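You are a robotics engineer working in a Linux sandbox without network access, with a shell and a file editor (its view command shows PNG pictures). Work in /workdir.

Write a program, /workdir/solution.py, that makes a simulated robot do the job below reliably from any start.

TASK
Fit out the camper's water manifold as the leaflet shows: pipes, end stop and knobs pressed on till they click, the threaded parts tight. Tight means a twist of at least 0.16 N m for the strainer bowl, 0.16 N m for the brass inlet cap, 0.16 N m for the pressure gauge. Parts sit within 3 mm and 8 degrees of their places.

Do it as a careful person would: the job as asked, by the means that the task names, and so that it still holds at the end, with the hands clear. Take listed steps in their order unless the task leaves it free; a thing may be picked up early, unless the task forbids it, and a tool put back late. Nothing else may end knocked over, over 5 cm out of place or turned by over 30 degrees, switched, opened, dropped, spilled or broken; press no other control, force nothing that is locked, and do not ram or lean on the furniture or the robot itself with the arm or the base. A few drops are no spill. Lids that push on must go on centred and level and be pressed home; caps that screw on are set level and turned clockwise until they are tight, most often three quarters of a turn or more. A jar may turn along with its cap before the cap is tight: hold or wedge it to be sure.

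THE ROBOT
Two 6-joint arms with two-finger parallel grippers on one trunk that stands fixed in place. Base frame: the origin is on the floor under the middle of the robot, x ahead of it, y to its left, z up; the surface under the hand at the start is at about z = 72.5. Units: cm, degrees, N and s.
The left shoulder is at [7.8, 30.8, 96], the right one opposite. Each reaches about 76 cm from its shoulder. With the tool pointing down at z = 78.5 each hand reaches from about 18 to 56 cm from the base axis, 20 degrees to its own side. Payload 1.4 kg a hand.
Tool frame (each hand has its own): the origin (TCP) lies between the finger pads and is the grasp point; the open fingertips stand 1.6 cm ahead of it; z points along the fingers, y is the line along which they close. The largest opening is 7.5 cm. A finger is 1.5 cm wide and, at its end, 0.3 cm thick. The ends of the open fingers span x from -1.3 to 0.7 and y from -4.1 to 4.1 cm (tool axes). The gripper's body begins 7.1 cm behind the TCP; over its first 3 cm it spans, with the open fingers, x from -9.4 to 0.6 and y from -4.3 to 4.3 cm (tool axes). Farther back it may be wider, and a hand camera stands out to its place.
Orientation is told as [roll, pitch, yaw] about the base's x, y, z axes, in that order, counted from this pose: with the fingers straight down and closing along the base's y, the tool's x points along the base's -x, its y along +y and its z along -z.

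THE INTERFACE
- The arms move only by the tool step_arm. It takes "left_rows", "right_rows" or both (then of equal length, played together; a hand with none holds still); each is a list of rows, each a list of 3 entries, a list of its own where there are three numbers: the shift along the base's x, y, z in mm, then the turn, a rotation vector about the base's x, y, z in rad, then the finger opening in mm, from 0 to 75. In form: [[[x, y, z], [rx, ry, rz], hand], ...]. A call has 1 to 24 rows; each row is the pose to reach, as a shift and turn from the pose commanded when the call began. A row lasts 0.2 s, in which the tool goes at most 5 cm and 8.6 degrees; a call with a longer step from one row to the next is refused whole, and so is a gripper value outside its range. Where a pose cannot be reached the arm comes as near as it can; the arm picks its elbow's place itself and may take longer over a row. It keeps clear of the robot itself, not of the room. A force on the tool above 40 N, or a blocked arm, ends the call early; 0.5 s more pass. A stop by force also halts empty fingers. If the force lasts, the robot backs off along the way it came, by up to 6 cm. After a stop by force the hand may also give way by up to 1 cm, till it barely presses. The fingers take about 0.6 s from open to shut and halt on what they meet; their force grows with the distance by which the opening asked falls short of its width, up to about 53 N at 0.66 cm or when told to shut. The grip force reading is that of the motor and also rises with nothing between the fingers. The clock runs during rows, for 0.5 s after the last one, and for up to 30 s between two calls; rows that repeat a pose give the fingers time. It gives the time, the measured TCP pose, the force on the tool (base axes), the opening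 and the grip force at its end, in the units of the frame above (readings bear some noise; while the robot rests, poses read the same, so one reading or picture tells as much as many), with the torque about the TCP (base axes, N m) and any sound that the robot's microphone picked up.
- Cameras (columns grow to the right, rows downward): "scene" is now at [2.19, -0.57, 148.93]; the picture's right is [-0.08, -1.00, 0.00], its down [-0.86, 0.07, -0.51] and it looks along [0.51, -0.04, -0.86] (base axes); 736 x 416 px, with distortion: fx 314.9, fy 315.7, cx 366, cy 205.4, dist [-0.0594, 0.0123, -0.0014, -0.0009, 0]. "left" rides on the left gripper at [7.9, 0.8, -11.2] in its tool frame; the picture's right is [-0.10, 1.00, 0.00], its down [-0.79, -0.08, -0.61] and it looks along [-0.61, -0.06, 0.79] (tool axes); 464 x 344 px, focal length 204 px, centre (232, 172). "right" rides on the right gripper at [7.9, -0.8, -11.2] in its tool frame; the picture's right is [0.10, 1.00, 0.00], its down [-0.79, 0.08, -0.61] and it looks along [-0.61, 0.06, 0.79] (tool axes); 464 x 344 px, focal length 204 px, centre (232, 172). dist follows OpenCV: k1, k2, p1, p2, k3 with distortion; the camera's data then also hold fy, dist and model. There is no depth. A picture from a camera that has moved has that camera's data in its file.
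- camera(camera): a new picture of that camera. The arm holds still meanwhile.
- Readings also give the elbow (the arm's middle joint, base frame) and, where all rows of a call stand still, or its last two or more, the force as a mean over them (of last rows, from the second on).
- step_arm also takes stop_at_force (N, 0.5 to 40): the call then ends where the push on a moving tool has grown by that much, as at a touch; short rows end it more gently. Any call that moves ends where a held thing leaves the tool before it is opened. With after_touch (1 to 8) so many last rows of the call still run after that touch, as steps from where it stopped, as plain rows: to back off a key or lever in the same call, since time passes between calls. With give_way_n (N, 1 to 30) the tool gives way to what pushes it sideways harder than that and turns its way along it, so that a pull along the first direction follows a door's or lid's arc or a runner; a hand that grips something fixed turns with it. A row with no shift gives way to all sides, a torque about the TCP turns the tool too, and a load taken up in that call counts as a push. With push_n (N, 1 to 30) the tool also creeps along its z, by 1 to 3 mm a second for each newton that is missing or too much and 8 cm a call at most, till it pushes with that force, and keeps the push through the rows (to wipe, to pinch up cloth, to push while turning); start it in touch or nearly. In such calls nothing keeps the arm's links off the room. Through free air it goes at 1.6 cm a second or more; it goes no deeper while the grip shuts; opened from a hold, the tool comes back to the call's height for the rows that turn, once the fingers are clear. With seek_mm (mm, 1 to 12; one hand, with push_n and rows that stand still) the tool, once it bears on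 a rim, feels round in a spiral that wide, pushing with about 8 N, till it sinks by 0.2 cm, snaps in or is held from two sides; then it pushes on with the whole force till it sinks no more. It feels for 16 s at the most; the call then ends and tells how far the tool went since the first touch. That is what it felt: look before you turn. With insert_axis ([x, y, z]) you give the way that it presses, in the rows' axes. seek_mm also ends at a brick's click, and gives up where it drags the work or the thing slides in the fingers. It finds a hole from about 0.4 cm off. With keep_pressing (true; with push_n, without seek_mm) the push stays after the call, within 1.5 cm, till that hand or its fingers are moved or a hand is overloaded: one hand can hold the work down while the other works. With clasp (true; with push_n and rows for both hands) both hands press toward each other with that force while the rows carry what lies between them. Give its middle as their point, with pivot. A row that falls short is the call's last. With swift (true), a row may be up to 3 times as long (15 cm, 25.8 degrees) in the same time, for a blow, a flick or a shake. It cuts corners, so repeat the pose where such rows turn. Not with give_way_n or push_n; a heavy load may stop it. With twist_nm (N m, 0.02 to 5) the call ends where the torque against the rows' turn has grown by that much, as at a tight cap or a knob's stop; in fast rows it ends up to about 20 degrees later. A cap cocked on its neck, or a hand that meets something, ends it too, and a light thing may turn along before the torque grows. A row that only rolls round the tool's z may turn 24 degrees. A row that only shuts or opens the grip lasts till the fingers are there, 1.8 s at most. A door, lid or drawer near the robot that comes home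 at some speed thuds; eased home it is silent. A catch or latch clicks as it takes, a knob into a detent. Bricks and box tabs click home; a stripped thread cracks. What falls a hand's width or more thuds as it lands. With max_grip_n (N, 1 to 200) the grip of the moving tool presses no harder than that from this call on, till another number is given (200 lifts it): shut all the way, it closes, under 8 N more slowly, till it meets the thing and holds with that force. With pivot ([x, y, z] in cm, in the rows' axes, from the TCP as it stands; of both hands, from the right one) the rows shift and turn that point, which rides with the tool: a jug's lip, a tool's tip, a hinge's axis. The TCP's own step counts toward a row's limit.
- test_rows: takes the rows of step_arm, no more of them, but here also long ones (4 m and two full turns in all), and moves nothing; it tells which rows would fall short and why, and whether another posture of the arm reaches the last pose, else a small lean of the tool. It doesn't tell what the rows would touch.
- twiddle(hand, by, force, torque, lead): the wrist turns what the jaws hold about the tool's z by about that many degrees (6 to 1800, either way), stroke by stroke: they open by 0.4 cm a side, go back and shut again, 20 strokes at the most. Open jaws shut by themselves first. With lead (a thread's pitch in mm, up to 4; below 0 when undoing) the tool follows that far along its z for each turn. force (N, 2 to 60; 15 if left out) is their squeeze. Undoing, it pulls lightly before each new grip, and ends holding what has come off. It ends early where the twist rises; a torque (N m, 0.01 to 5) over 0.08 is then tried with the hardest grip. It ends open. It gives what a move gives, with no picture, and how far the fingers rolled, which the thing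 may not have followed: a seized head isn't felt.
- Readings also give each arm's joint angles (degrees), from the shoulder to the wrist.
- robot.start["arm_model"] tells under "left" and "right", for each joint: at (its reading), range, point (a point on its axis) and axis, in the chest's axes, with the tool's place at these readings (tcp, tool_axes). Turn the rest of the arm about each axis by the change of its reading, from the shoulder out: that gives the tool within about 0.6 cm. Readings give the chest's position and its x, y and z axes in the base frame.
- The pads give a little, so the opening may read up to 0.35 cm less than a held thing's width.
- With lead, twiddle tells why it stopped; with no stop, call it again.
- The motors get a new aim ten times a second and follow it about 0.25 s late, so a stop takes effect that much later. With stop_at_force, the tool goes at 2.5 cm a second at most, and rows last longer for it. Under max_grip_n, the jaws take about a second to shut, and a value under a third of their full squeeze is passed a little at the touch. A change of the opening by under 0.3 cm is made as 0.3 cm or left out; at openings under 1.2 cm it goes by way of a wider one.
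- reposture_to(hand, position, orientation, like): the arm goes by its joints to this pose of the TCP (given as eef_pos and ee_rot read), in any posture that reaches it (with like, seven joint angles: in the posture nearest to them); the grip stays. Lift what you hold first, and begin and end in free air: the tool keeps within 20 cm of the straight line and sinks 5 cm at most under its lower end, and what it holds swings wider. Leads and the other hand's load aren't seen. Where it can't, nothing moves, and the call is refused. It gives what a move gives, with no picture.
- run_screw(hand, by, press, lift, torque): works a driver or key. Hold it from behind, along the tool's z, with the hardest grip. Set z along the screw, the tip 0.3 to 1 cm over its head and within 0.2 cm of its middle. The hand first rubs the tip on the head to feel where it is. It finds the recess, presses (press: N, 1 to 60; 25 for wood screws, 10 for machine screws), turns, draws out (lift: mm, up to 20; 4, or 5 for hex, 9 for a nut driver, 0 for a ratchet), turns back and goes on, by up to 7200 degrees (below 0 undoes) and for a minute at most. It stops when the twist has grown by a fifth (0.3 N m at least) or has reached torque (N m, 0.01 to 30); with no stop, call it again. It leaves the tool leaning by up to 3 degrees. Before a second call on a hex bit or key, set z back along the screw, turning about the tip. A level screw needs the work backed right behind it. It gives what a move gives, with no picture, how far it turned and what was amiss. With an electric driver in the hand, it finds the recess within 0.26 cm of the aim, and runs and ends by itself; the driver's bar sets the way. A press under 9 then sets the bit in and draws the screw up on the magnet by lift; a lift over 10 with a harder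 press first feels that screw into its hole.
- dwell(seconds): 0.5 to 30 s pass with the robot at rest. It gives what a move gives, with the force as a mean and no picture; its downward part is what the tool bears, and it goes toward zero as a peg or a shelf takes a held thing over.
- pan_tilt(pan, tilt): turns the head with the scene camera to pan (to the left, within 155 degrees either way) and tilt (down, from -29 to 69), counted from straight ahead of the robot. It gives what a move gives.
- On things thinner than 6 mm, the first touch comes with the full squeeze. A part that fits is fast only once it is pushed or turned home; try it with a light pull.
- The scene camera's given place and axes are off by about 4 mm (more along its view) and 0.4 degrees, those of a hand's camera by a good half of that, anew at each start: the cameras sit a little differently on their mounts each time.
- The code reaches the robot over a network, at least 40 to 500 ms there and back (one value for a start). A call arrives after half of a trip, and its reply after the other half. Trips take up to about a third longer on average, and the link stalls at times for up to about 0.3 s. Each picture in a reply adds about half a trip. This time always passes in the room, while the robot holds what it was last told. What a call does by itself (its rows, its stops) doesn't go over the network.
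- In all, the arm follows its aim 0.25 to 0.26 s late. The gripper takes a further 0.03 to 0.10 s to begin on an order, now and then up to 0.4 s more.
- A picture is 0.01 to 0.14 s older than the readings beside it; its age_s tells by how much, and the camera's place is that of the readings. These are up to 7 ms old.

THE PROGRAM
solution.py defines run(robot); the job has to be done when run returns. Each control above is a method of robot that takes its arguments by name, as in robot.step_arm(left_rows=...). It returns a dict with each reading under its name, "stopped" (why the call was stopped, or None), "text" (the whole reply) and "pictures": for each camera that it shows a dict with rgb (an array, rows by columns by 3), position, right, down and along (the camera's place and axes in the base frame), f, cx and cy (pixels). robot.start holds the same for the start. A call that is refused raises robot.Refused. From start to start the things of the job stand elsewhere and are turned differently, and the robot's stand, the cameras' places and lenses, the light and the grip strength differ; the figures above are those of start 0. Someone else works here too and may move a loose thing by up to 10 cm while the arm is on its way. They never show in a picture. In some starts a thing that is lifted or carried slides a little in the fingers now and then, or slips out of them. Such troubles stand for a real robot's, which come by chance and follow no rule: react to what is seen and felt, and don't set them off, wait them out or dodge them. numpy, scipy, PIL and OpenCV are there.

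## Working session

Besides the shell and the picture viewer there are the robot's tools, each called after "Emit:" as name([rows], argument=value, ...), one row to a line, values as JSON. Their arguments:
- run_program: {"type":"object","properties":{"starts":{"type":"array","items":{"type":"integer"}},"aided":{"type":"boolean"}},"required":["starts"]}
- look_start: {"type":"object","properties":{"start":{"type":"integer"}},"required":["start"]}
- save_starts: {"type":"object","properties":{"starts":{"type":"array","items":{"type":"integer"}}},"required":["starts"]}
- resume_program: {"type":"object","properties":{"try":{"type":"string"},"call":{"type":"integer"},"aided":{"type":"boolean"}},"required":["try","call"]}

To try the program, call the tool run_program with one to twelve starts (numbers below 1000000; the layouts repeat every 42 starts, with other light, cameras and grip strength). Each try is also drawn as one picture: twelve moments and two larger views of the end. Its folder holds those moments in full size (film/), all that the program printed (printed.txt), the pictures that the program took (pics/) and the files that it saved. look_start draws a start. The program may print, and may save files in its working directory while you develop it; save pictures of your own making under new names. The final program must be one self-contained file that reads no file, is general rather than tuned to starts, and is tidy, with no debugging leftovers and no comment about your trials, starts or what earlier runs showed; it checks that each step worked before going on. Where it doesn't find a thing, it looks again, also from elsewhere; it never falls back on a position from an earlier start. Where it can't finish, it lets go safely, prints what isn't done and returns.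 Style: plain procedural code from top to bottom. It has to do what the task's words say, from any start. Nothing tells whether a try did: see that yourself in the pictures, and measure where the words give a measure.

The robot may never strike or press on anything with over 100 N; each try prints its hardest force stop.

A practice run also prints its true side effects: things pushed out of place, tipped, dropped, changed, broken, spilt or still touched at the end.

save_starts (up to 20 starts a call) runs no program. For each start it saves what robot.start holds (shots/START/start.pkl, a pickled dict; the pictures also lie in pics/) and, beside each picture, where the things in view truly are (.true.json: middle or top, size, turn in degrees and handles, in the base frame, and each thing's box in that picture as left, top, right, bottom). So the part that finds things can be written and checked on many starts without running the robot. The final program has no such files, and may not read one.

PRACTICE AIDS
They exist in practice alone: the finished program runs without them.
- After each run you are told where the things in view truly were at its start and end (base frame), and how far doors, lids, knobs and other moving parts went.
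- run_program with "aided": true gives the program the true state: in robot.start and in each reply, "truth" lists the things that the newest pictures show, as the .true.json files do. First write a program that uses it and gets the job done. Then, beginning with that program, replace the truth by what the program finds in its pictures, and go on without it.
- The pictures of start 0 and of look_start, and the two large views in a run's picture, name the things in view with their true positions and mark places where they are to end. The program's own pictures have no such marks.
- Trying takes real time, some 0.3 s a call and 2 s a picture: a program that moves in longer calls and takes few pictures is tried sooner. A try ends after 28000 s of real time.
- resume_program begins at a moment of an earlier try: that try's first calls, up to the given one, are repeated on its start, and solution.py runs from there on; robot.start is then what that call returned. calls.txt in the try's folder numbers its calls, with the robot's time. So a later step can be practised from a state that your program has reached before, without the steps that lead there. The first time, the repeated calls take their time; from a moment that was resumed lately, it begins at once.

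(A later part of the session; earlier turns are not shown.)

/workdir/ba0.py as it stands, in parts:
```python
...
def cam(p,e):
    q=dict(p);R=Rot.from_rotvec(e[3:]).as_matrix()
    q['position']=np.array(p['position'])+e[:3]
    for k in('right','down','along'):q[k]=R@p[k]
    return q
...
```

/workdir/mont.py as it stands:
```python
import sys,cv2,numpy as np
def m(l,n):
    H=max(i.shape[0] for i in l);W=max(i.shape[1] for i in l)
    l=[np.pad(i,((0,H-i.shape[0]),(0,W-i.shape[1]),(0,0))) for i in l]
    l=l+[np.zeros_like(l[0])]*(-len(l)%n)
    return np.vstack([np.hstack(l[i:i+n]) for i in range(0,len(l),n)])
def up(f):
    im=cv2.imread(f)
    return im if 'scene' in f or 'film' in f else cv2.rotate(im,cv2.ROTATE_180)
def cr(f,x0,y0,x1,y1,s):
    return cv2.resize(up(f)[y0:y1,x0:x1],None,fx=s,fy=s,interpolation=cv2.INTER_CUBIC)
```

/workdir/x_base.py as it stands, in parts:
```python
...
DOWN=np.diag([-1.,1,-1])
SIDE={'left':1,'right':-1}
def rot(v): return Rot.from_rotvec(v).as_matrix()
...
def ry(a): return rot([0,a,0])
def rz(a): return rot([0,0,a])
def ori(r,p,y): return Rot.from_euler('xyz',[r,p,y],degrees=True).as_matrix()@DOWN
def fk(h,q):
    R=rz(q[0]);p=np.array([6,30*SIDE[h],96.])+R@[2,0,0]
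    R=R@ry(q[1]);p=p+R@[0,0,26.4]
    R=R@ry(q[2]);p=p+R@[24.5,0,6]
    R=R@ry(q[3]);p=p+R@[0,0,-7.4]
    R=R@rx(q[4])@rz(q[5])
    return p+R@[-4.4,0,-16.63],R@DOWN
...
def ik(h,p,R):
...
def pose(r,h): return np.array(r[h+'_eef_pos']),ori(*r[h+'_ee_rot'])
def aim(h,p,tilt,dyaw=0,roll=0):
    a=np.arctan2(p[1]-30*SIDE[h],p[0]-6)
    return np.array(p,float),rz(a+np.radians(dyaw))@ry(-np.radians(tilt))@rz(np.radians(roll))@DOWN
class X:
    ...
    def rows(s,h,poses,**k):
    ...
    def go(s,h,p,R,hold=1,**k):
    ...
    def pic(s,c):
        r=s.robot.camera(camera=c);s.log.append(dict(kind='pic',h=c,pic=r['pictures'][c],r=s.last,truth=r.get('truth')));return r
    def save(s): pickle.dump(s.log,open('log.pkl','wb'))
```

View /workdir/tmp/m.png

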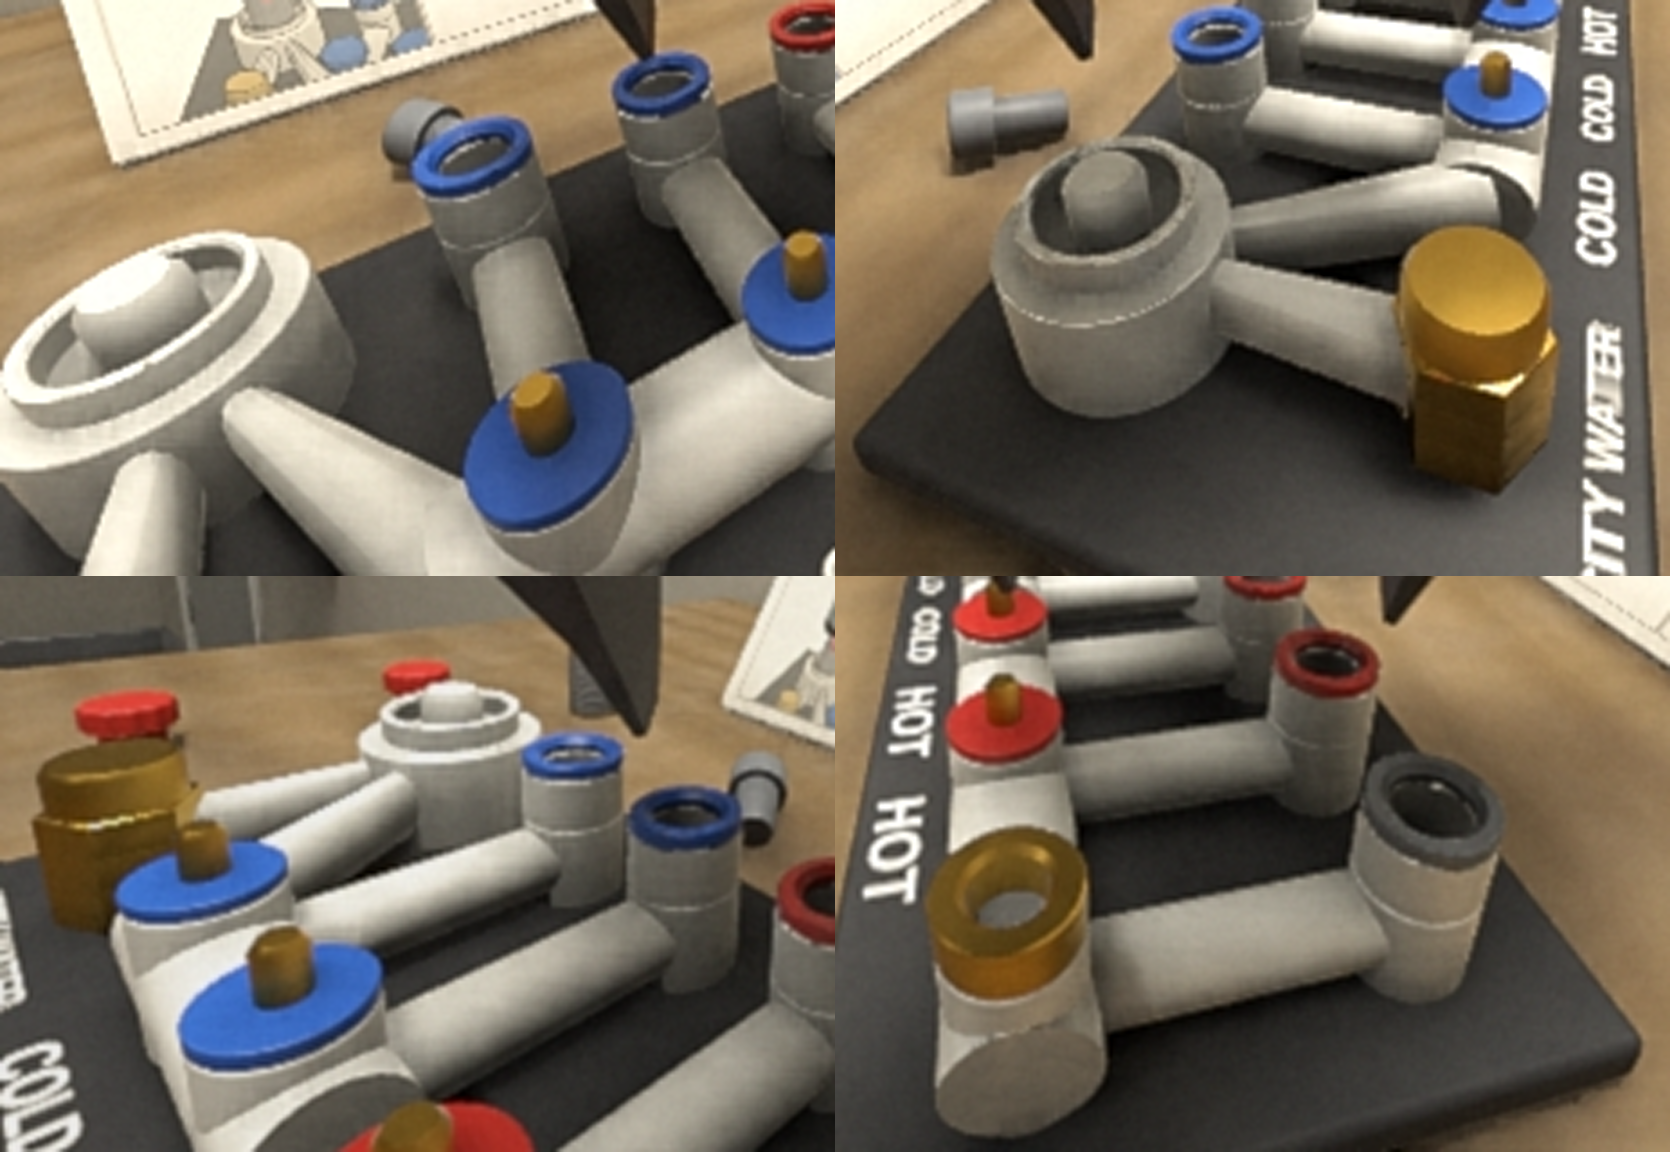

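```bash
cd /workdir; cat > trk.py <<'E'
import numpy as np, cv2, pickle
from scipy.spatial.transform import Rotation as Rot
from x_base import rot,rz,ry,rx,fk,ik,pose,qread,SIDE,ori
TABLE=72.5
BLUE,RED,WHITE,BRASS,GREY,DARK,WOOD=np.array([[45,90,190],[190,40,35],[175,172,162],[160,110,20],[100,102,102],[52,52,52],[145,112,72]],float)
def view_of(p):
    img=p['rgb'].astype(np.float32)
    if 'dist' in p:
        K=np.array([[p['f'],0,p['cx']],[0,p['fy'],p['cy']],[0,0,1]]);K2=K.copy();K2[1,1]=p['f']
        maps=cv2.initUndistortRectifyMap(K,np.array(p['dist']),None,K2,img.shape[1::-1],cv2.CV_32FC1)
        img=cv2.remap(img,*maps,cv2.INTER_CUBIC)
    return dict(img=img,o=np.array(p['position'],float),R=Rot.from_matrix(np.array([p['right'],p['down'],p['along']]).T).as_matrix(),f=p['f'],c=np.array([p['cx'],p['cy']])-.5,free=np.ones(img.shape[:2],np.float32))
def project(v,X):
    c=(X-v['o'])@v['R'];return c[...,:2]/np.maximum(c[...,2:],.1)*v['f']+v['c']
def rays(v,uv):
    d=np.concatenate([(uv-v['c'])/v['f'],np.ones(uv.shape[:-1]+(1,))],-1)@v['R'].T
    return unit(d)
def unit(d): return d/np.maximum(np.linalg.norm(d,axis=-1,keepdims=True),1e-9)
def sample(img,uv):
    s=uv.shape[:-1];uv=uv.astype(np.float32).reshape(-1,s[-1],2)
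    return cv2.remap(img,uv,None,cv2.INTER_LINEAR,borderValue=0).reshape(s+img.shape[2:])
def drum(a,b,r,col,bore=0,edges='tbs'): return [*a,*b,r,bore,*col,*[e in edges for e in 'tbsi']]
def post(x,y,z0,z1,r,col,bore=0,edges='tbs'): return drum([x,y,z0],[x,y,z1],r,col,bore,edges)
def cast(o,D,M,plate=None):
    W=M[:,3:6]-M[:,:3];L=np.linalg.norm(W,axis=1);W=W/L[:,None]
    oc=o-M[:,:3];oz=(oc*W).sum(1);dz=D@W.T+1e-9
    a=1-dz*dz+1e-9;b=D@oc.T-dz*oz;c=(oc*oc).sum(1)-oz*oz
    def span(r):
        s=b*b-a*(c-r*r);s=np.sign(s)*np.sqrt(np.abs(s));return (-b-s)/a,(-b+s)/a
    t0,t1=span(M[:,6]);i0,i1=span(M[:,7]);ta,tb=-oz/dz,(L-oz)/dz
    t=np.maximum(t0,np.minimum(ta,tb));inner=(i0<t)&(t<i1);t=np.where(inner,i1,t)
    t=np.where((t<np.minimum(t1,np.maximum(ta,tb)))&(t>0),t,1e4)
    k=t.argmin(1);n=np.arange(len(k));depth=t[n,k];col=M[k,8:11]*np.where(inner[n,k],.5,1)[:,None]
    col[depth>=1e4]=WOOD;k[depth>=1e4]=-1
    if plate is not None:
        s=(plate[:,None]-o)/(D+1e-9);t=s.min(0).max(1);hit=(t<s.max(0).min(1))&(t<depth)&(t>0)
        depth[hit]=t[hit];col[hit]=DARK;k[hit]=-2
    return depth,col,k
def outline(v,M,step=3):
    out=[]
    for k,m in enumerate(M):
        w=m[3:6]-m[:3];L=np.linalg.norm(w);w=w/L;oc=v['o']-(m[:3]+m[3:6])/2
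        sc=v['f']/max(np.linalg.norm(oc),12)/step
        e1=oc-(oc@w)*w;d=np.linalg.norm(e1);e1/=d;e2=np.cross(w,e1)
        for j,(s,ri) in ((0,(1,6)),(1,(0,6)),(3,(1,7))):
            if m[11+j]:
                n=max(int(6.3*m[ri]*sc),8);a=(np.arange(n)+.5)[:,None]*2*np.pi/n
                u=np.cos(a)*e1+np.sin(a)*e2
                out.append(np.c_[np.tile([k,j,ri,s],(n,1)),u,np.cross(w,u)])
        if m[13] and d>m[6]:
            n=int(L*sc*d/np.linalg.norm(oc)+.5);c=m[6]/d
            for sg in(-1,1):
                out.append(np.c_[np.tile([k,2,6],(n,1)),(np.arange(n)+.5)/max(n,1),np.tile(np.r_[c*e1+sg*np.sqrt(1-c*c)*e2,w],(n,1))])
    return np.vstack(out)
def pts(S,M,plate):
    k=S[:,0].astype(int);m=M[k]
    X=m[:,:3]+S[:,3:4]*(m[:,3:6]-m[:,:3])+S[:,4:7]*M[k,S[:,2].astype(int)][:,None]
    if plate is not None: X[k==-2]=plate[0]+S[k==-2,4:7]*(plate[1]-plate[0])
    return X
def plate_outline():
    out=[]
    for ax,n in((0,22),(1,48)):
        for e in(0,1):
            for z in(0,1):
                for t in (np.arange(1,n)/n):
                    u=[0,0,z];u[ax]=t;u[1-ax]=e;out.append([-2,1-z,6,0,*u,*np.eye(3)[ax]])
    return np.array(out,float)
PO=plate_outline()
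OPP=np.array([[.3,.4,.3],[.7,-.7,0],[.4,.4,-.8]])
def match(v,S,M,plate,reach):
    X=pts(S,M,plate);uv=project(v,X);t=unit(project(v,X+.01*S[:,7:10])-uv);n=t[:,::-1]*[1,-1]
    ok=(sample(v['free'],uv[:,None]+n[:,None]*np.array([-2,2])[:,None]).min(1)>.99)&((X-v['o'])@v['R'][:,2]>3)
    S,X,uv,n=S[ok],X[ok],uv[ok],n[ok]
    if not len(S): return S,uv,n,np.zeros(0)
    d=np.linalg.norm(X-v['o'],axis=1)
    (d0,c0,k0),(d1,c1,k1)=[cast(v['o'],rays(v,uv+s*n),M,plate) for s in(-.15,.15)]
    want=(c1-c0)@OPP.T
    ok=(np.minimum(d0,d1)>d-.25)&(np.linalg.norm(want,axis=1)>25)
    S,uv,n,want=S[ok],uv[ok],n[ok],want[ok]
    if not len(S): return S,uv,n,np.zeros(0)
    s=np.arange(-reach-1.5,reach+1.51,.5)
    prof=sample(v['img'],uv[:,None]+n[:,None]*s[:,None])@OPP.T
    g=prof[:,4:]+prof[:,3:-1]-prof[:,1:-3]-prof[:,:-4];s=s[2:-2]
    al=np.einsum('nkc,nc->nk',g,unit(want))/2
    sc=np.maximum(al,0)**2/(np.linalg.norm(g,axis=2)/2+1e-3)
    j=(sc*np.exp(-.5*(s/(reach+.5))**2))[:,1:-1].argmax(1)+1;i=np.arange(len(j))
    a,b,c=al[i,j-1],al[i,j],al[i,j+1]
    off=s[j]+.5*np.clip((c-a)/np.maximum(2*(2*b-a-c),1e-3),-1,1)
    w=np.clip((sc[i,j]-6)/30,0,1)*(np.abs(off)<reach-.5+1e-3)
    return S,uv+n*off[:,None],n,w
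def moved(v,e): return dict(v,o=v['o']+e[:3],R=rot(e[3:])@v['R'])
def cam_jac(v,X,n):
    c=(X-v['o'])@v['R'];g=np.c_[n,-(n*c[:,:2]).sum(1)/c[:,2]]*v['f']/c[:,2:]@v['R'].T
    return np.c_[-g,-np.cross(X-v['o'],g)],g
def track(v,M,plate,reaches=(6,4,3,2,2)):
    for reach in reaches:
        S,tg,n,w=match(v,np.vstack([outline(v,M),PO]),M,plate,reach);X=pts(S,M,plate)
        for it in range(4):
            r=((tg-project(v,X))*n).sum(1);J=cam_jac(v,X,n)[0];ww=w/(1+(r/(reach/4))**2)**2
            v=moved(v,np.linalg.solve(J.T@(J*ww[:,None])+np.diag([10,10,10,3e3,3e3,3e3]),J.T@(ww*r)))
    return v,(w*(np.abs(r)<.8)).sum()/max(len(w),1),len(w)
def draw(v,M,plate,s=3,S=None):
    im=cv2.resize(np.clip(v['img'],0,255).astype(np.uint8)[:,:,::-1],None,fx=s,fy=s,interpolation=cv2.INTER_CUBIC)
    if S is None: S=np.vstack([outline(v,M),PO]) if plate is not None else outline(v,M)
    S,tg,n,w=match(v,S,M,plate,2)
    for p,t,ww in zip(project(v,pts(S,M,plate)),tg,w):
        cv2.circle(im,tuple(np.round(((p+.5)*s-.5)*8).astype(int)),8,(0,255,0) if ww>.3 and np.linalg.norm(p-t)<.8 else (255,0,255),-1,cv2.LINE_AA,3)
    return im
E
cat > ba1.py <<'E'
from trk import *
from scipy.optimize import least_squares
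import json,os,time
from mont import m as mont
G=dict(dx=-4.05,y0=5.65,pitch=4.7,dz=4.85,dr=1.3,dt=.2,sr=.3,sz=5.75,cx=3.85,cz=5.6,cr=1.2,ci=.82,ct=.3,c5=-13.7,gy=-14.1,gz=5.6,gr=1.3,gi=.75,gt=.8,bx=-4.5,by=11.85,bz=5.25,br=1.25,bt=1.,hr=1.45,tx=3.5,ty=11.85,tr=2.6,tz=4.5,nr=2.,nz=5.1,pr=.9,pz=5.7,ur=.9,uz=2.7,mr=1.3,wr=1.22,vr=1.3,px0=-7.65,px1=7.5,pt=1.2,pb=0.)
if os.path.exists('G.json'): G.update(json.load(open('G.json')))
def model(G):
    globals().update(G);M=[]
    for i in range(5):
        y=y0-pitch*i if i<4 else c5;col=[BLUE,BLUE,RED,RED,GREY][i]
        M+=[post(cx,y,cz-ct,cz,cr,col,ci,'tbsi'),post(cx,y,pt,cz-ct,wr,WHITE,ci,'s'),drum([dx,y if i<4 else gy,uz],[cx,y,uz],ur,WHITE,0,'s')]
        if i<4: M+=[post(dx,y,dz-dt,dz,dr,col),post(dx,y,uz,dz-dt,vr,WHITE,0,'s'),post(dx,y,dz,sz,sr,BRASS),post(dx,y,pt,uz,1.1,WHITE,0,'')]
    M+=[post(dx,gy,gz-gt,gz,gr,BRASS,gi,'tbs'),post(dx,gy,pt,gz-gt,gr-.02,WHITE,0,''),post(bx,by,bz-bt,bz,br,BRASS),post(bx,by,pt,bz-bt,hr,BRASS,0,''),
        post(tx,ty,pt,tz,tr,WHITE),post(tx,ty,tz,nz,nr,WHITE,nr-.25,'t'),post(tx,ty,tz,pz,pr,WHITE,0,''),
        drum([dx,y0+2,uz],[dx,y0-pitch-1.6,uz],mr,WHITE,0,'s'),drum([dx,y0-2*pitch+1.6,uz],[dx,gy-1.3,uz],mr,WHITE,0,'s'),
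        drum([bx,by,uz],[tx,ty,uz],.9,WHITE,0,''),drum([dx,y0+1.5,uz],[tx,ty,uz],.9,WHITE,0,'')]
    return np.array(M,float),np.array([[px0,-16.5,pb],[px1,16.5,pt]])
def load(run):
    l=pickle.load(open(f'runs/{run}/log.pkl','rb'));V=[]
    P=[e for e in l if e['kind']=='pic']
    c=[t for e in P for t in e['truth'] if t['name']=='manifold panel'][0]['centre'];c=np.array([round(c[0]-4.35)+4.35,c[1],TABLE])
    for e in P:
        v=view_of(e['pic']);v['o']=v['o']-c;v.update(h=e['h'],r=e['r'],o0=v['o'],R0=v['R'],org=c,truth=e['truth'],run=run);V.append(v)
    for h in SIDE:
        st=np.array([v['img'].max(2) for v in V if v['h']==h])
        mk=cv2.dilate(cv2.morphologyEx((np.percentile(st,75,axis=0)<85).astype(np.uint8),cv2.MORPH_OPEN,np.ones((3,3))),np.ones((7,7)));mk[:100]=1
        for v in V:
            if v['h']==h: v['free']=1-mk.astype(np.float32)
    return V
def coarse(v,M):
    im=v['img'];s=im.sum(2)+30
    maps=[(im[...,2]-im[...,0])/s>.15,(im[...,0]-1.6*im[...,1])/s>.15]
    dt=[np.minimum(cv2.distanceTransform((~k).astype(np.uint8),cv2.DIST_L2,5)-cv2.distanceTransform(k.astype(np.uint8),cv2.DIST_L2,5),8)-8 for k in maps]
    best=(1e9,)
    X=[M[(M[:,8:11]==c).all(1),3:6] for c in (BLUE,RED)]
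    sh=np.stack(np.meshgrid(*[np.arange(-30,31,1.5)]*2),-1).reshape(-1,1,2)
    for a in np.radians(np.arange(-10,11,2)):
        v2=moved(v,np.r_[0,0,0,v['R'][:,2]*a])
        c=sum(sample(d,project(v2,x)+sh).sum(1) for d,x in zip(dt,X));j=c.argmin()
        if c[j]<best[0]:
            uv=project(v2,np.vstack(X).mean(0));best=(c[j],moved(v2,np.r_[0,0,0,np.cross(rays(v2,uv+sh[j,0]),rays(v2,uv))]))
    return best[1]
def predict(v,dq):
    h=v['h'];p,R=pose(v['r'],h);p2,R2=fk(h,ik(h,p,R)+dq)
    D=R2@R.T;return dict(v,o=D@(v['o0']+v['org']-p)+p2-v['org'],R=D@v['R0'])
def calib(V):
    def res(dq):
        r=[dq/.1*.05]
        for v in V:
            u=predict(v,dq);r+=[u['o']-v['o'],Rot.from_matrix(u['R']@v['R'].T).as_rotvec()*20]
        return np.concatenate(r)
    return least_squares(res,np.zeros(6)).x
if __name__=='__main__':
    M,plate=model(G);out=[]
    for run in ['005_start3','005_start17','005_start8']:
        V=load(run)
        for h in SIDE:
            good=[]
            for v in [v for v in V if v['h']==h]:
                t=time.time()
                c=[track(coarse(v,M),M,plate)]+([track(predict(v,calib(good)),M,plate)] if good else [])
                u,q,n=max(c,key=lambda a:a[1]);print(f'{q:.2f}/{n}',end=' ')
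                if q>.3 and n>300: good.append(u)
            print('\n',run,h,np.degrees(calib(good)),time.time()-t);out+=good
    pickle.dump(out,open('V.pkl','wb'))
    cv2.imwrite('tmp/m.png',mont([draw(out[i],M,plate,2)[::-1,::-1][200:] for i in(0,4,10,22)],2))
E
python3 ba1.py
```

```text
0.68/273 0.59/211 0.35/5 0.29/269 0.47/324 0.56/407 0.53/302 0.65/380 0.58/298 0.67/102 0.58/407 0.49/408 0.00/0 0.58/182 0.57/216 1.00/2 0.00/0 0.57/255 
 005_start3 left [-0.83 -1.96  3.34 -2.5   2.42 -2.64] 0.13793611526489258
0.63/315 0.55/164 0.88/16 0.49/279 0.42/272 0.53/443 0.43/496 0.56/408 0.61/261 0.41/203 0.54/483 0.44/294 0.43/37 0.52/152 0.48/203 0.00/0 0.00/0 0.54/337 
 005_start3 right [ 0.33 -0.52  1.18  0.4  -0.79  1.97] 0.15288162231445312
0.67/259 0.57/162 0.00/0 0.56/272 0.50/217 0.49/391 0.51/279 0.62/374 0.52/219 0.59/96 0.65/458 0.51/227 0.00/0 0.59/163 0.46/133 0.00/0 0.00/0 0.54/296 
 005_start17 left [-0.37 -4.3   6.92 -6.92 -0.08  0.84] 0.1328418254852295
0.64/275 0.51/156 0.00/0 0.48/220 0.32/247 0.50/422 0.40/309 0.51/406 0.58/219 0.32/139 0.53/462 0.36/393 0.00/0 0.57/176 0.43/254 0.00/0 0.00/0 0.34/293 
 005_start17 right [-1.25  1.4  -1.51  3.13  0.29 -2.13] 0.1410822868347168
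0.68/274 0.57/139 0.53/420 0.49/302 0.63/379 0.55/297 0.55/89 0.61/422 0.43/426 0.49/158 0.43/177 0.00/0 0.00/0 0.46/273 
 005_start8 left [-0.39 -3.43  6.96 -4.96  1.78  5.07] 0.14689850807189941
0.51/295 0.56/119 0.47/95 0.06/168 0.38/470 0.26/344 0.42/448 0.52/167 0.22/152 0.40/497 0.33/406 0.00/0 0.42/163 0.44/243 0.01/68 0.00/0 0.41/266 
 005_start8 right [ 0.42 -1.08  3.04 -2.66 -1.26 -7.13] 0.1264817714691162
```

```bash
cd /workdir; cat > ba2.py <<'E'
from ba1 import *
np.set_printoptions(precision=2,suppress=True,linewidth=170)
import sys
V=pickle.load(open('V.pkl','rb'))
keys=[k for k in G if k not in('pb',)]
for it in range(7):
    M,plate=model(G);H=np.zeros((len(keys),)*2);b=np.zeros(len(keys));qs=[];st={}
    Ms=[model(dict(G,**{k:G[k]+1e-3})) for k in keys]
    for i,v in enumerate(V):
        v,q,_=track(v,M,plate,(3,2));V[i]=v;qs.append(q)
        reach=4 if it<2 else 2.5
        S,tg,n,w=match(v,np.vstack([outline(v,M),PO]),M,plate,reach);X=pts(S,M,plate)
        r=((tg-project(v,X))*n).sum(1);Jc,g=cam_jac(v,X,n)
        for s,rr,ww in zip(S,r,w):
            k=int(s[0]);st.setdefault((k%7 if 0<=k<28 else k,int(s[1])),[]).append((rr,ww))
        w=w/(1+(r/(reach/3))**2)**2
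        Jg=np.array([((pts(S,*mm)-X)*g).sum(1)*1e3 for mm in Ms]).T
        sw=np.sqrt(w)[:,None];Q=np.linalg.qr(Jc*sw)[0];A=Jg*sw;A-=Q@(Q.T@A)
        H+=A.T@A;b+=A.T@(r*sw[:,0])
    a=np.zeros(len(keys));a[keys.index('px0')]=a[keys.index('px1')]=1;H+=np.outer(a,a)*1e4;b-=a*1e4*(G['px0']+G['px1'])
    d=np.linalg.solve(H+np.eye(len(keys))*10,b)
    for k,x in zip(keys,d):G[k]+=x*1.4
    print(np.mean(qs),np.abs(d).max())
print({k:round(float(x),3) for k,x in G.items()});json.dump(G,open('G.json','w'))
for k in sorted(st):
    a=np.array(st[k]);g=a[:,1]>.3;print(k,len(a),'%.2f med %.2f mad %.2f'%(g.mean(),np.median(a[g,0]),np.median(np.abs(a[g,0]))),end=' | ')
print(np.array(qs))
M,plate=model(G)
cv2.imwrite('tmp/m.png',mont([draw(V[i],M,plate,2)[::-1,::-1][200:] for i in(0,4,10,22)],2))
E
python3 ba2.py >/dev/null; python3 ba1.py | grep start; python3 ba2.py
```

```text
 005_start3 left [-0.49  0.26  0.33 -0.03  2.02 -2.43] 0.13292765617370605
 005_start3 right [-0.61  1.28 -0.48  1.06  0.58  3.11] 0.16540861129760742
 005_start17 left [-0.09 -2.32  4.62 -5.47 -0.7   1.18] 0.12112736701965332
 005_start17 right [-1.98  3.84 -4.29  4.86  1.33 -1.66] 0.1560821533203125
 005_start8 left [-0.02 -0.56  2.42 -1.48  0.94  5.35] 0.14468884468078613
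 005_start8 right [-0.26  0.58  1.27 -1.76 -0.13 -6.67] 0.16299796104431152
0.6878030315077469 0.0457732619579125
0.6881074839679073 0.0073498645804579
0.6881643482825028 0.014779293139585724
0.6869644467177473 0.005489541283278494
0.6868781353060991 0.0009445162070972271
0.6866518650108058 0.001903748141240536
0.6870846451669764 0.0018472147680715055
{'dx': -3.802, 'y0': 5.538, 'pitch': 4.714, 'dz': 4.345, 'dr': 1.222, 'dt': 0.285, 'sr': 0.346, 'sz': 5.237, 'cx': 4.014, 'cz': 4.852, 'cr': 1.295, 'ci': 0.812, 'ct': 0.255, 'c5': -13.5, 'gy': -14.011, 'gz': 5.333, 'gr': 1.182, 'gi': 0.75, 'gt': 0.916, 'bx': -4.18, 'by': 11.785, 'bz': 4.722, 'br': 1.198, 'bt': 1.0, 'hr': 1.45, 'tx': 3.6, 'ty': 11.854, 'tr': 2.591, 'tz': 3.665, 'nr': 1.971, 'nz': 4.508, 'pr': 0.9, 'pz': 5.7, 'ur': 0.923, 'uz': 2.019, 'mr': 1.168, 'wr': 1.322, 'vr': 1.314, 'px0': -7.592, 'px1': 7.592, 'pt': 0.798, 'pb': 0.0}
(-2, 0) 931 0.95 med 0.01 mad 0.10 | (-2, 1) 220 0.98 med -0.01 mad 0.06 | (0, 0) 1172 0.90 med -0.13 mad 0.28 | (0, 1) 1024 0.97 med 0.03 mad 0.16 | (0, 2) 136 0.83 med -0.03 mad 0.19 | (0, 3) 1321 0.88 med 0.03 mad 0.37 | (1, 2) 440 0.45 med 0.01 mad 0.18 | (2, 2) 1664 0.79 med 0.00 mad 0.11 | (3, 0) 876 0.91 med 0.04 mad 0.34 | (3, 1) 743 0.98 med -0.02 mad 0.11 | (3, 2) 117 0.83 med -0.06 mad 0.16 | (4, 2) 93 0.92 med -0.05 mad 0.27 | (5, 0) 302 0.74 med 0.19 mad 0.39 | (5, 1) 325 0.54 med 0.26 mad 0.29 | (5, 2) 313 0.65 med -0.02 mad 0.28 | (28, 0) 233 0.51 med -0.08 mad 0.20 | (28, 1) 150 0.87 med -0.08 mad 0.15 | (28, 2) 19 0.16 med 0.00 mad 0.12 | (28, 3) 154 0.69 med 0.12 mad 0.46 | (29, 2) 61 0.52 med -0.15 mad 0.20 | (30, 2) 253 0.58 med 1.08 mad 1.08 | (31, 0) 184 0.64 med -0.03 mad 0.20 | (31, 1) 116 0.93 med 0.01 mad 0.13 | (31, 2) 34 0.21 med 0.00 mad 0.07 | (33, 0) 143 0.41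 med 0.00 mad 0.13 | (33, 2) 15 0.20 med -0.59 mad 0.59 | (35, 0) 188 0.95 med -0.04 mad 0.14 | (35, 1) 94 0.73 med 0.32 mad 0.32 | (36, 0) 117 0.91 med -0.03 mad 0.12 | (38, 2) 51 0.82 med 0.02 mad 0.10 | (39, 2) 170 0.44 med 0.12 mad 0.22 | [0.79 0.8  0.72 0.71 0.74 0.75 0.7  0.68 0.7  0.66 0.75 0.87 0.76 0.75 0.7  0.68 0.71 0.69 0.63 0.8  0.75 0.74 0.67 0.61 0.54 0.51 0.53 0.47 0.53]
```

View /workdir/tmp/m.png

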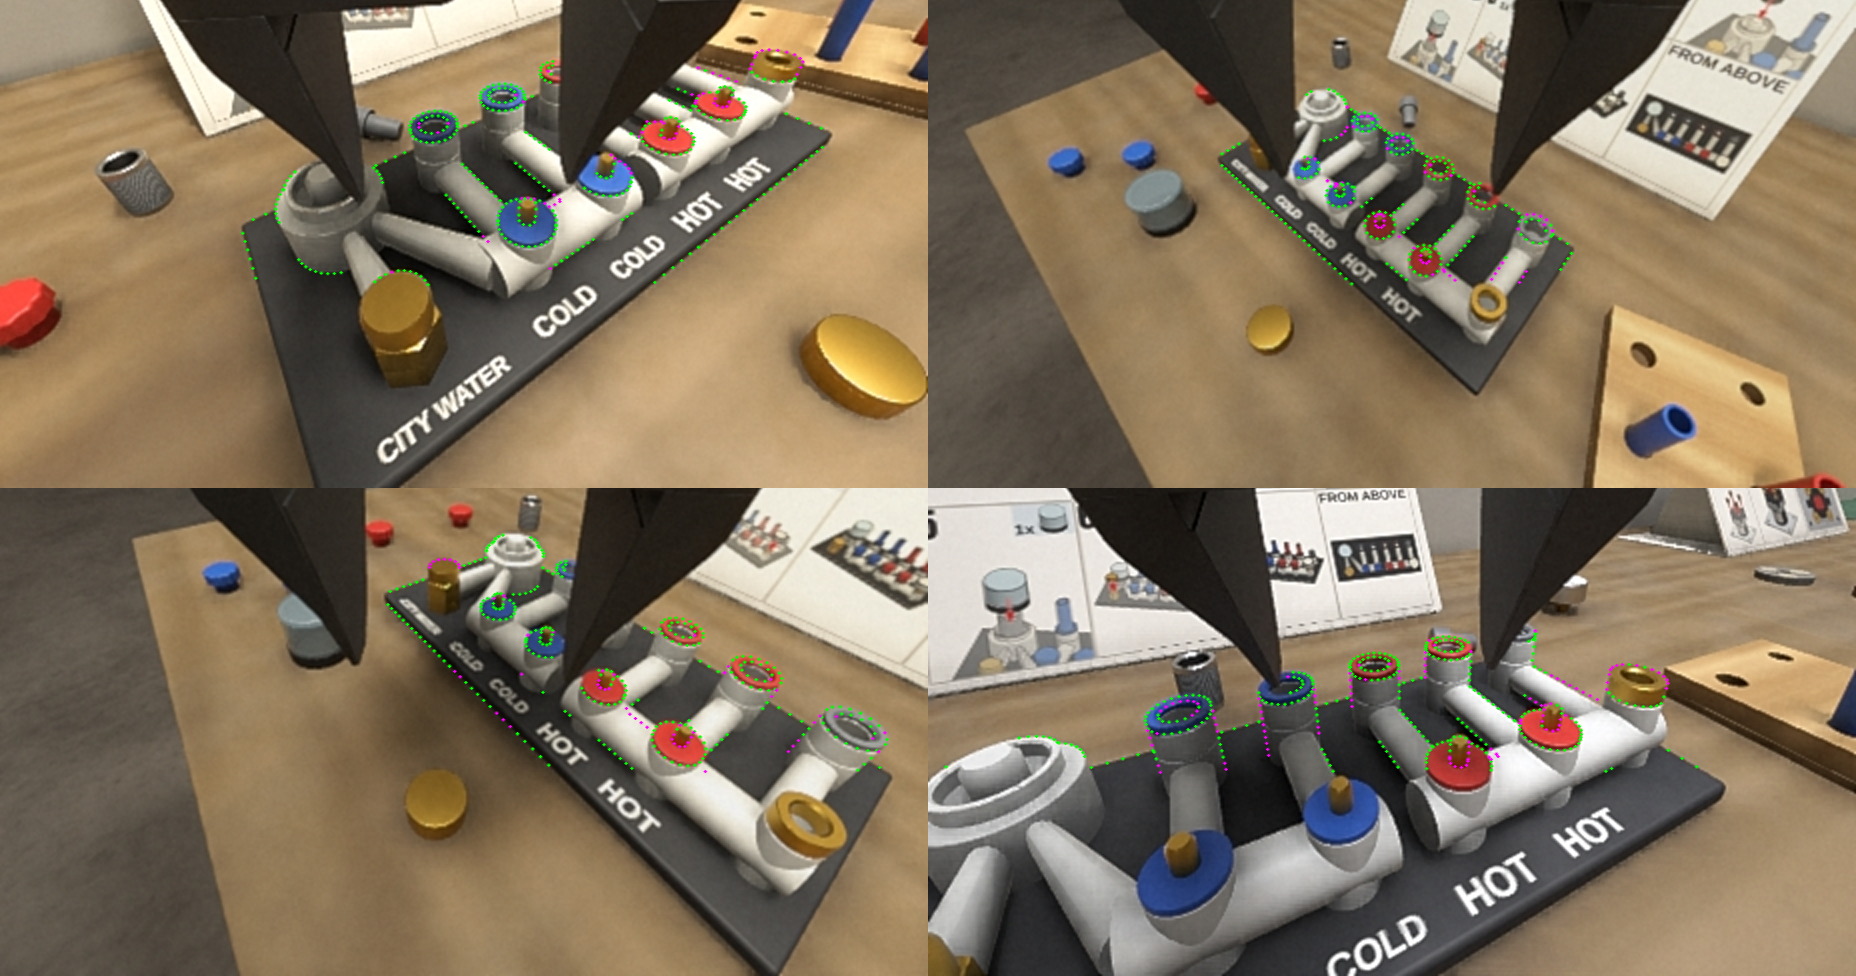

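```bash
cd /workdir; cat >> x_base.py <<'E'
import builtins
def print(*a,**k):
    with open('out.txt','a') as f: builtins.print(*a,file=f,**k)
E
cat > x2.py <<'E'
def run(robot):
    x=X(robot)
    park={h:aim(h,[12,52*SIDE[h],100],0) for h in SIDE}
    for h in SIDE: x.go(h,*park[h])
    for h in SIDE:
        x.go(h,*aim(h,[55,45*SIDE[h],115],62))
        for w in (75,50,30,15,0,75):
            x.w[h]=w;r=x.rows(h,[x.cmd[h]]*2);x.pic(h);print(w,r[h+'_width'],r[h+'_grasp_force'])
    x.go('right',np.array([42,-2,88.]),ori(0,0,0))
    x.go('left',np.array([42,14,108.]),rz(-np.pi/2)@ry(-.9)@DOWN);x.pic('left');x.pic('scene')
    x.go('right',np.array([42,-2,88.]),ori(0,0,-70));x.pic('left')
    x.go('left',*park['left'])
    h='right'
    rng=np.random.default_rng(0)
    band=np.radians([.3,.6,.65,.65,.35,.3])
    for amp,n,per in [(0,2,1),(2,10,1),(3,20,1),(2,22,1),(2,10,2),(4,12,1)]:
        E=[];P=[]
        for i in range(6):
            p,R=aim(h,np.array([52,-8,88])+rng.uniform(-1.5,1.5,3),35)
            x.go(h,p,R,hold=0)
            q=ik(h,p,R)
            r=x.rows(h,[fk(h,q+band*[1,1,-1,1,1,1]*amp*(-1)**k*(1-k/n)) for k in range(n+1) for _ in range(per)])
            E.append(np.degrees(ik(h,*pose(r,h))-q));P.append((pose(r,h)[0]-p)*10)
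        print(amp,n,per,np.mean(E,0),np.std(E,0),np.mean(P,0),np.std(P,0))
    for sp in (.1,.25,.5):
        E=[];P=[]
        for i in range(6):
            p,R=aim(h,np.array([52,-8,88])+rng.uniform(-1.5,1.5,3),35)
            x.go(h,p+[0,0,3],R,hold=0)
            q=ik(h,p,R)
            r=x.rows(h,[(p+[0,0,z],R) for z in np.arange(0,2.35,sp)[::-1]])
            E.append(np.degrees(ik(h,*pose(r,h))-q));P.append((pose(r,h)[0]-p)*10)
        print('down',sp,np.mean(E,0),np.std(E,0),np.mean(P,0),np.std(P,0),np.degrees(q-ik(h,p+[0,0,1],R)))
    x.go(h,*park[h])
    h='left'
    p,R=aim(h,[70,27,82],70);x.go(h,p+[0,0,12],R);x.go(h,p,R)
    for z in np.arange(81,74.5,-.7):
        r=x.rows(h,[(np.array([70,27,z]),R)]);print(z,r[h+'_eef_pos'],r[h+'_ee_rot'],r[h+'_contact_force'],r[h+'_moment'])
        if r[h+'_contact_force'][2]>12: break
    x.pic('scene');x.pic(h)
    x.go(h,p+[0,0,12],R)
    x.save()
E
cat x_base.py x2.py > solution.py; python3 - <<'E'
import json,glob
for s in range(40):
    T={}
    for f in glob.glob(f'/workdir/shots/{s}/pics/*.true.json'):
        for t in json.load(open(f))['things']: T[(t['name'],tuple(t['centre']))]=t
    if not [1 for n,c in T if c[0]>42 and 19<c[1]<35]: print(s,len(T),[c for n,c in T if 'panel' in n])
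E
```

```text
1 15 [(54.4, 3.0, 75.4)]
9 16 [(54.4, 13.0, 75.4)]
12 16 [(49.4, 8.0, 75.4)]
21 16 [(49.4, 3.0, 75.4)]
29 16 [(49.4, 13.0, 75.4)]
31 16 [(49.4, 13.0, 75.4)]
```

Emit:
run_program(starts=[21], aided=true)

```text
start 21: the program ran to its end; ended at 359 s after 159 calls; force stops 0; side effects: none; picture: runs/006_start21/film.png
truly, at the start (base frame, cm): strainer screen middle [29.1, 27.3, 74.3], turned -62.0 degrees; blue pipe middle [42.1, -24.5, 76.3], turned -76.0 degrees; blue valve knob middle [36.4, 22.8, 73.6], turned -90.0 degrees; blue pipe middle [47.3, -23.2, 76.3], turned -76.0 degrees; blue valve knob middle [34.4, 31.6, 73.6], turned -109.0 degrees; red pipe middle [43.7, -30.9, 76.3], turned -76.0 degrees; red valve knob middle [40.8, 30.8, 73.6], turned -54.0 degrees; red pipe middle [48.9, -29.6, 76.3], turned -76.0 degrees; red valve knob middle [50.2, 39.7, 73.6], turned -156.0 degrees; end stop middle [60.8, -28.9, 73.5], turned 126.0 degrees; strainer bowl middle [63.7, 10.4, 74.7], turned 4.0 degrees; brass inlet cap middle [34.2, -17.4, 73.2], turned -22.0 degrees; pressure gauge middle [37.4, -1.2, 74.2], turned 111.0 degrees; pump head middle [37.5, -60.0, 75.0], turned -90.0 degrees; manifold panel middle [49.4, 3.0, 75.4], turned -90.0 degrees; furred valve plate middle [49.5, -61.0, 73.1], turned -90.0 degrees
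truly, at the end (base frame, cm): strainer screen middle [29.1, 27.3, 74.3], turned -62.0 degrees; blue pipe middle [42.1, -24.5, 76.3], turned -76.0 degrees; blue valve knob middle [36.4, 22.8, 73.6], turned -90.0 degrees; blue pipe middle [47.3, -23.2, 76.3], turned -76.0 degrees; blue valve knob middle [34.4, 31.6, 73.6], turned -109.0 degrees; red pipe middle [43.7, -30.9, 76.3], turned -76.0 degrees; red valve knob middle [40.8, 30.8, 73.6], turned -54.0 degrees; red pipe middle [48.9, -29.6, 76.3], turned -76.0 degrees; red valve knob middle [50.2, 39.7, 73.6], turned -156.0 degrees; end stop middle [60.8, -28.9, 73.5], turned 126.0 degrees; strainer bowl middle [63.7, 10.4, 74.7], turned 4.0 degrees; brass inlet cap middle [34.2, -17.4, 73.2], turned -22.0 degrees; pressure gauge middle [37.4, -1.2, 74.2], turned 111.0 degrees; leaflet middle [78.7, -3.2, 85.8], turned -91.0 degrees; pump head middle [37.5, -60.0, 75.0], turned -90.0 degrees; manifold panel middle [49.4, 3.0, 75.4], turned -90.0 degrees
```

```bash
cd /workdir; cat runs/006*/out.txt; python3 - <<'E'
from mont import *
import pickle
l=pickle.load(open('runs/006_start21/log.pkl','rb'))
P=[e for e in l if e['kind']=='pic']
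ims=[np.ascontiguousarray(e['pic']['rgb'][::-1,::-1,::-1] if e['h']!='scene' else e['pic']['rgb'][:344,136:600,::-1]) for e in P]
cv2.imwrite('tmp/m.png',m([ims[i] for i in(0,2,3,4,6,8,10,12,13,14,15,16)],4))
E
```

```text
75 7.49 0.0
50 4.99 0.0
30 3.0 0.0
15 1.48 0.1
0 0.0 42.2
75 7.49 0.1
75 7.49 0.0
50 4.99 0.1
30 3.0 0.0
15 1.48 0.3
0 0.0 42.2
75 7.49 0.1
0 2 1 [ 0.27  0.4   0.17 -0.02 -0.18 -0.28] [0.26 1.07 0.94 0.48 0.06 0.16] [-2.11  1.31 -4.34] [3.36 1.16 4.48]
2 10 1 [ 0.08  0.15 -0.03  0.03  0.01  0.07] [0.06 0.19 0.22 0.11 0.07 0.11] [-0.5   0.58 -1.11] [1.38 0.23 2.36]
3 20 1 [ 0.07  0.16 -0.01  0.05 -0.05  0.  ] [0.06 0.11 0.19 0.14 0.08 0.05] [-0.57  0.29 -1.38] [0.73 0.52 0.82]
2 22 1 [ 0.05  0.26  0.02 -0.01  0.    0.05] [0.04 0.14 0.15 0.17 0.08 0.09] [-0.56  0.15 -2.25] [0.74 0.36 1.46]
2 10 2 [ 0.05  0.1   0.04 -0.01 -0.    0.02] [0.03 0.27 0.18 0.19 0.14 0.08] [-0.46  0.22 -1.11] [0.47 0.38 1.85]
4 12 1 [ 0.07  0.16 -0.22  0.35 -0.03  0.03] [0.09 0.11 0.21 0.15 0.08 0.11] [-0.62  0.26 -0.66] [0.63 0.91 0.65]
down 0.1 [ 0.02 -0.51 -0.67  0.72 -0.02 -0.1 ] [0.18 0.26 0.12 0.1  0.02 0.07] [1.2  0.86 7.08] [0.96 1.26 2.28] [ 0.    0.71  1.24 -1.96  0.    0.  ]
down 0.25 [ 0.05 -0.75 -0.49  0.56 -0.1  -0.05] [0.18 0.1  0.21 0.26 0.07 0.05] [1.22 0.79 8.43] [0.78 1.44 0.41] [ 0.    0.7   1.24 -1.93  0.    0.  ]
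down 0.5 [ 0.01 -0.66 -0.78  0.74 -0.05  0.05] [0.23 0.27 0.19 0.19 0.05 0.08] [1.87 0.82 9.02] [1.15 1.76 1.81] [ 0.    0.72  1.28 -1.99  0.    0.  ]
81.0 [70.12, 27.0, 81.61] [-0.5, -70.3, -1.9] [-1.3, -0.3, 0.7] [0.0, 0.03, 0.01]
80.3 [70.11, 27.01, 81.05] [-0.5, -70.3, -1.9] [-2.2, -0.5, 1.6] [0.02, 0.04, 0.0]
79.6 [70.05, 27.13, 80.38] [-0.5, -70.2, -1.8] [-1.8, -0.6, 1.5] [-0.03, 0.08, 0.04]
78.89999999999999 [69.9, 27.15, 79.45] [-0.5, -69.9, -1.8] [-3.3, -0.2, 1.3] [-0.04, 0.06, 0.02]
78.19999999999999 [69.72, 27.1, 78.53] [-0.5, -69.6, -1.9] [-3.0, -0.6, 0.9] [-0.03, 0.04, 0.02]
77.49999999999999 [69.92, 27.14, 78.39] [-0.5, -70.0, -1.8] [-4.5, -0.4, 3.5] [0.02, 0.17, 0.02]
76.79999999999998 [70.23, 26.98, 78.45] [-0.5, -70.5, -1.9] [-8.9, 0.6, 8.3] [0.07, 1.11, -0.06]
   >> stopped in row 1 (left hand): the arm was blocked (hand on something outside); the commanded pose is now the measured one ['stops so far: 1', 'stopped in row 1 (left hand): the arm was blocked (hand on something outside); the commanded pose is now the measured one']
76.09999999999998 [70.36, 27.06, 78.6] [-0.6, -70.4, -1.8] [0.5, -1.3, 1.5] [0.02, 0.36, 0.05]
   >> None ['stops so far: 1']
75.39999999999998 [70.37, 27.12, 78.52] [-0.6, -70.4, -1.7] [-4.7, 0.6, 3.5] [-0.04, 0.39, 0.0]
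   >> None ['stops so far: 1']
74.69999999999997 [70.45, 27.16, 78.5] [-0.6, -70.6, -1.7] [-5.7, -0.1, 7.3] [0.04, 0.93, 0.07]
   >> None ['stops so far: 1']
```

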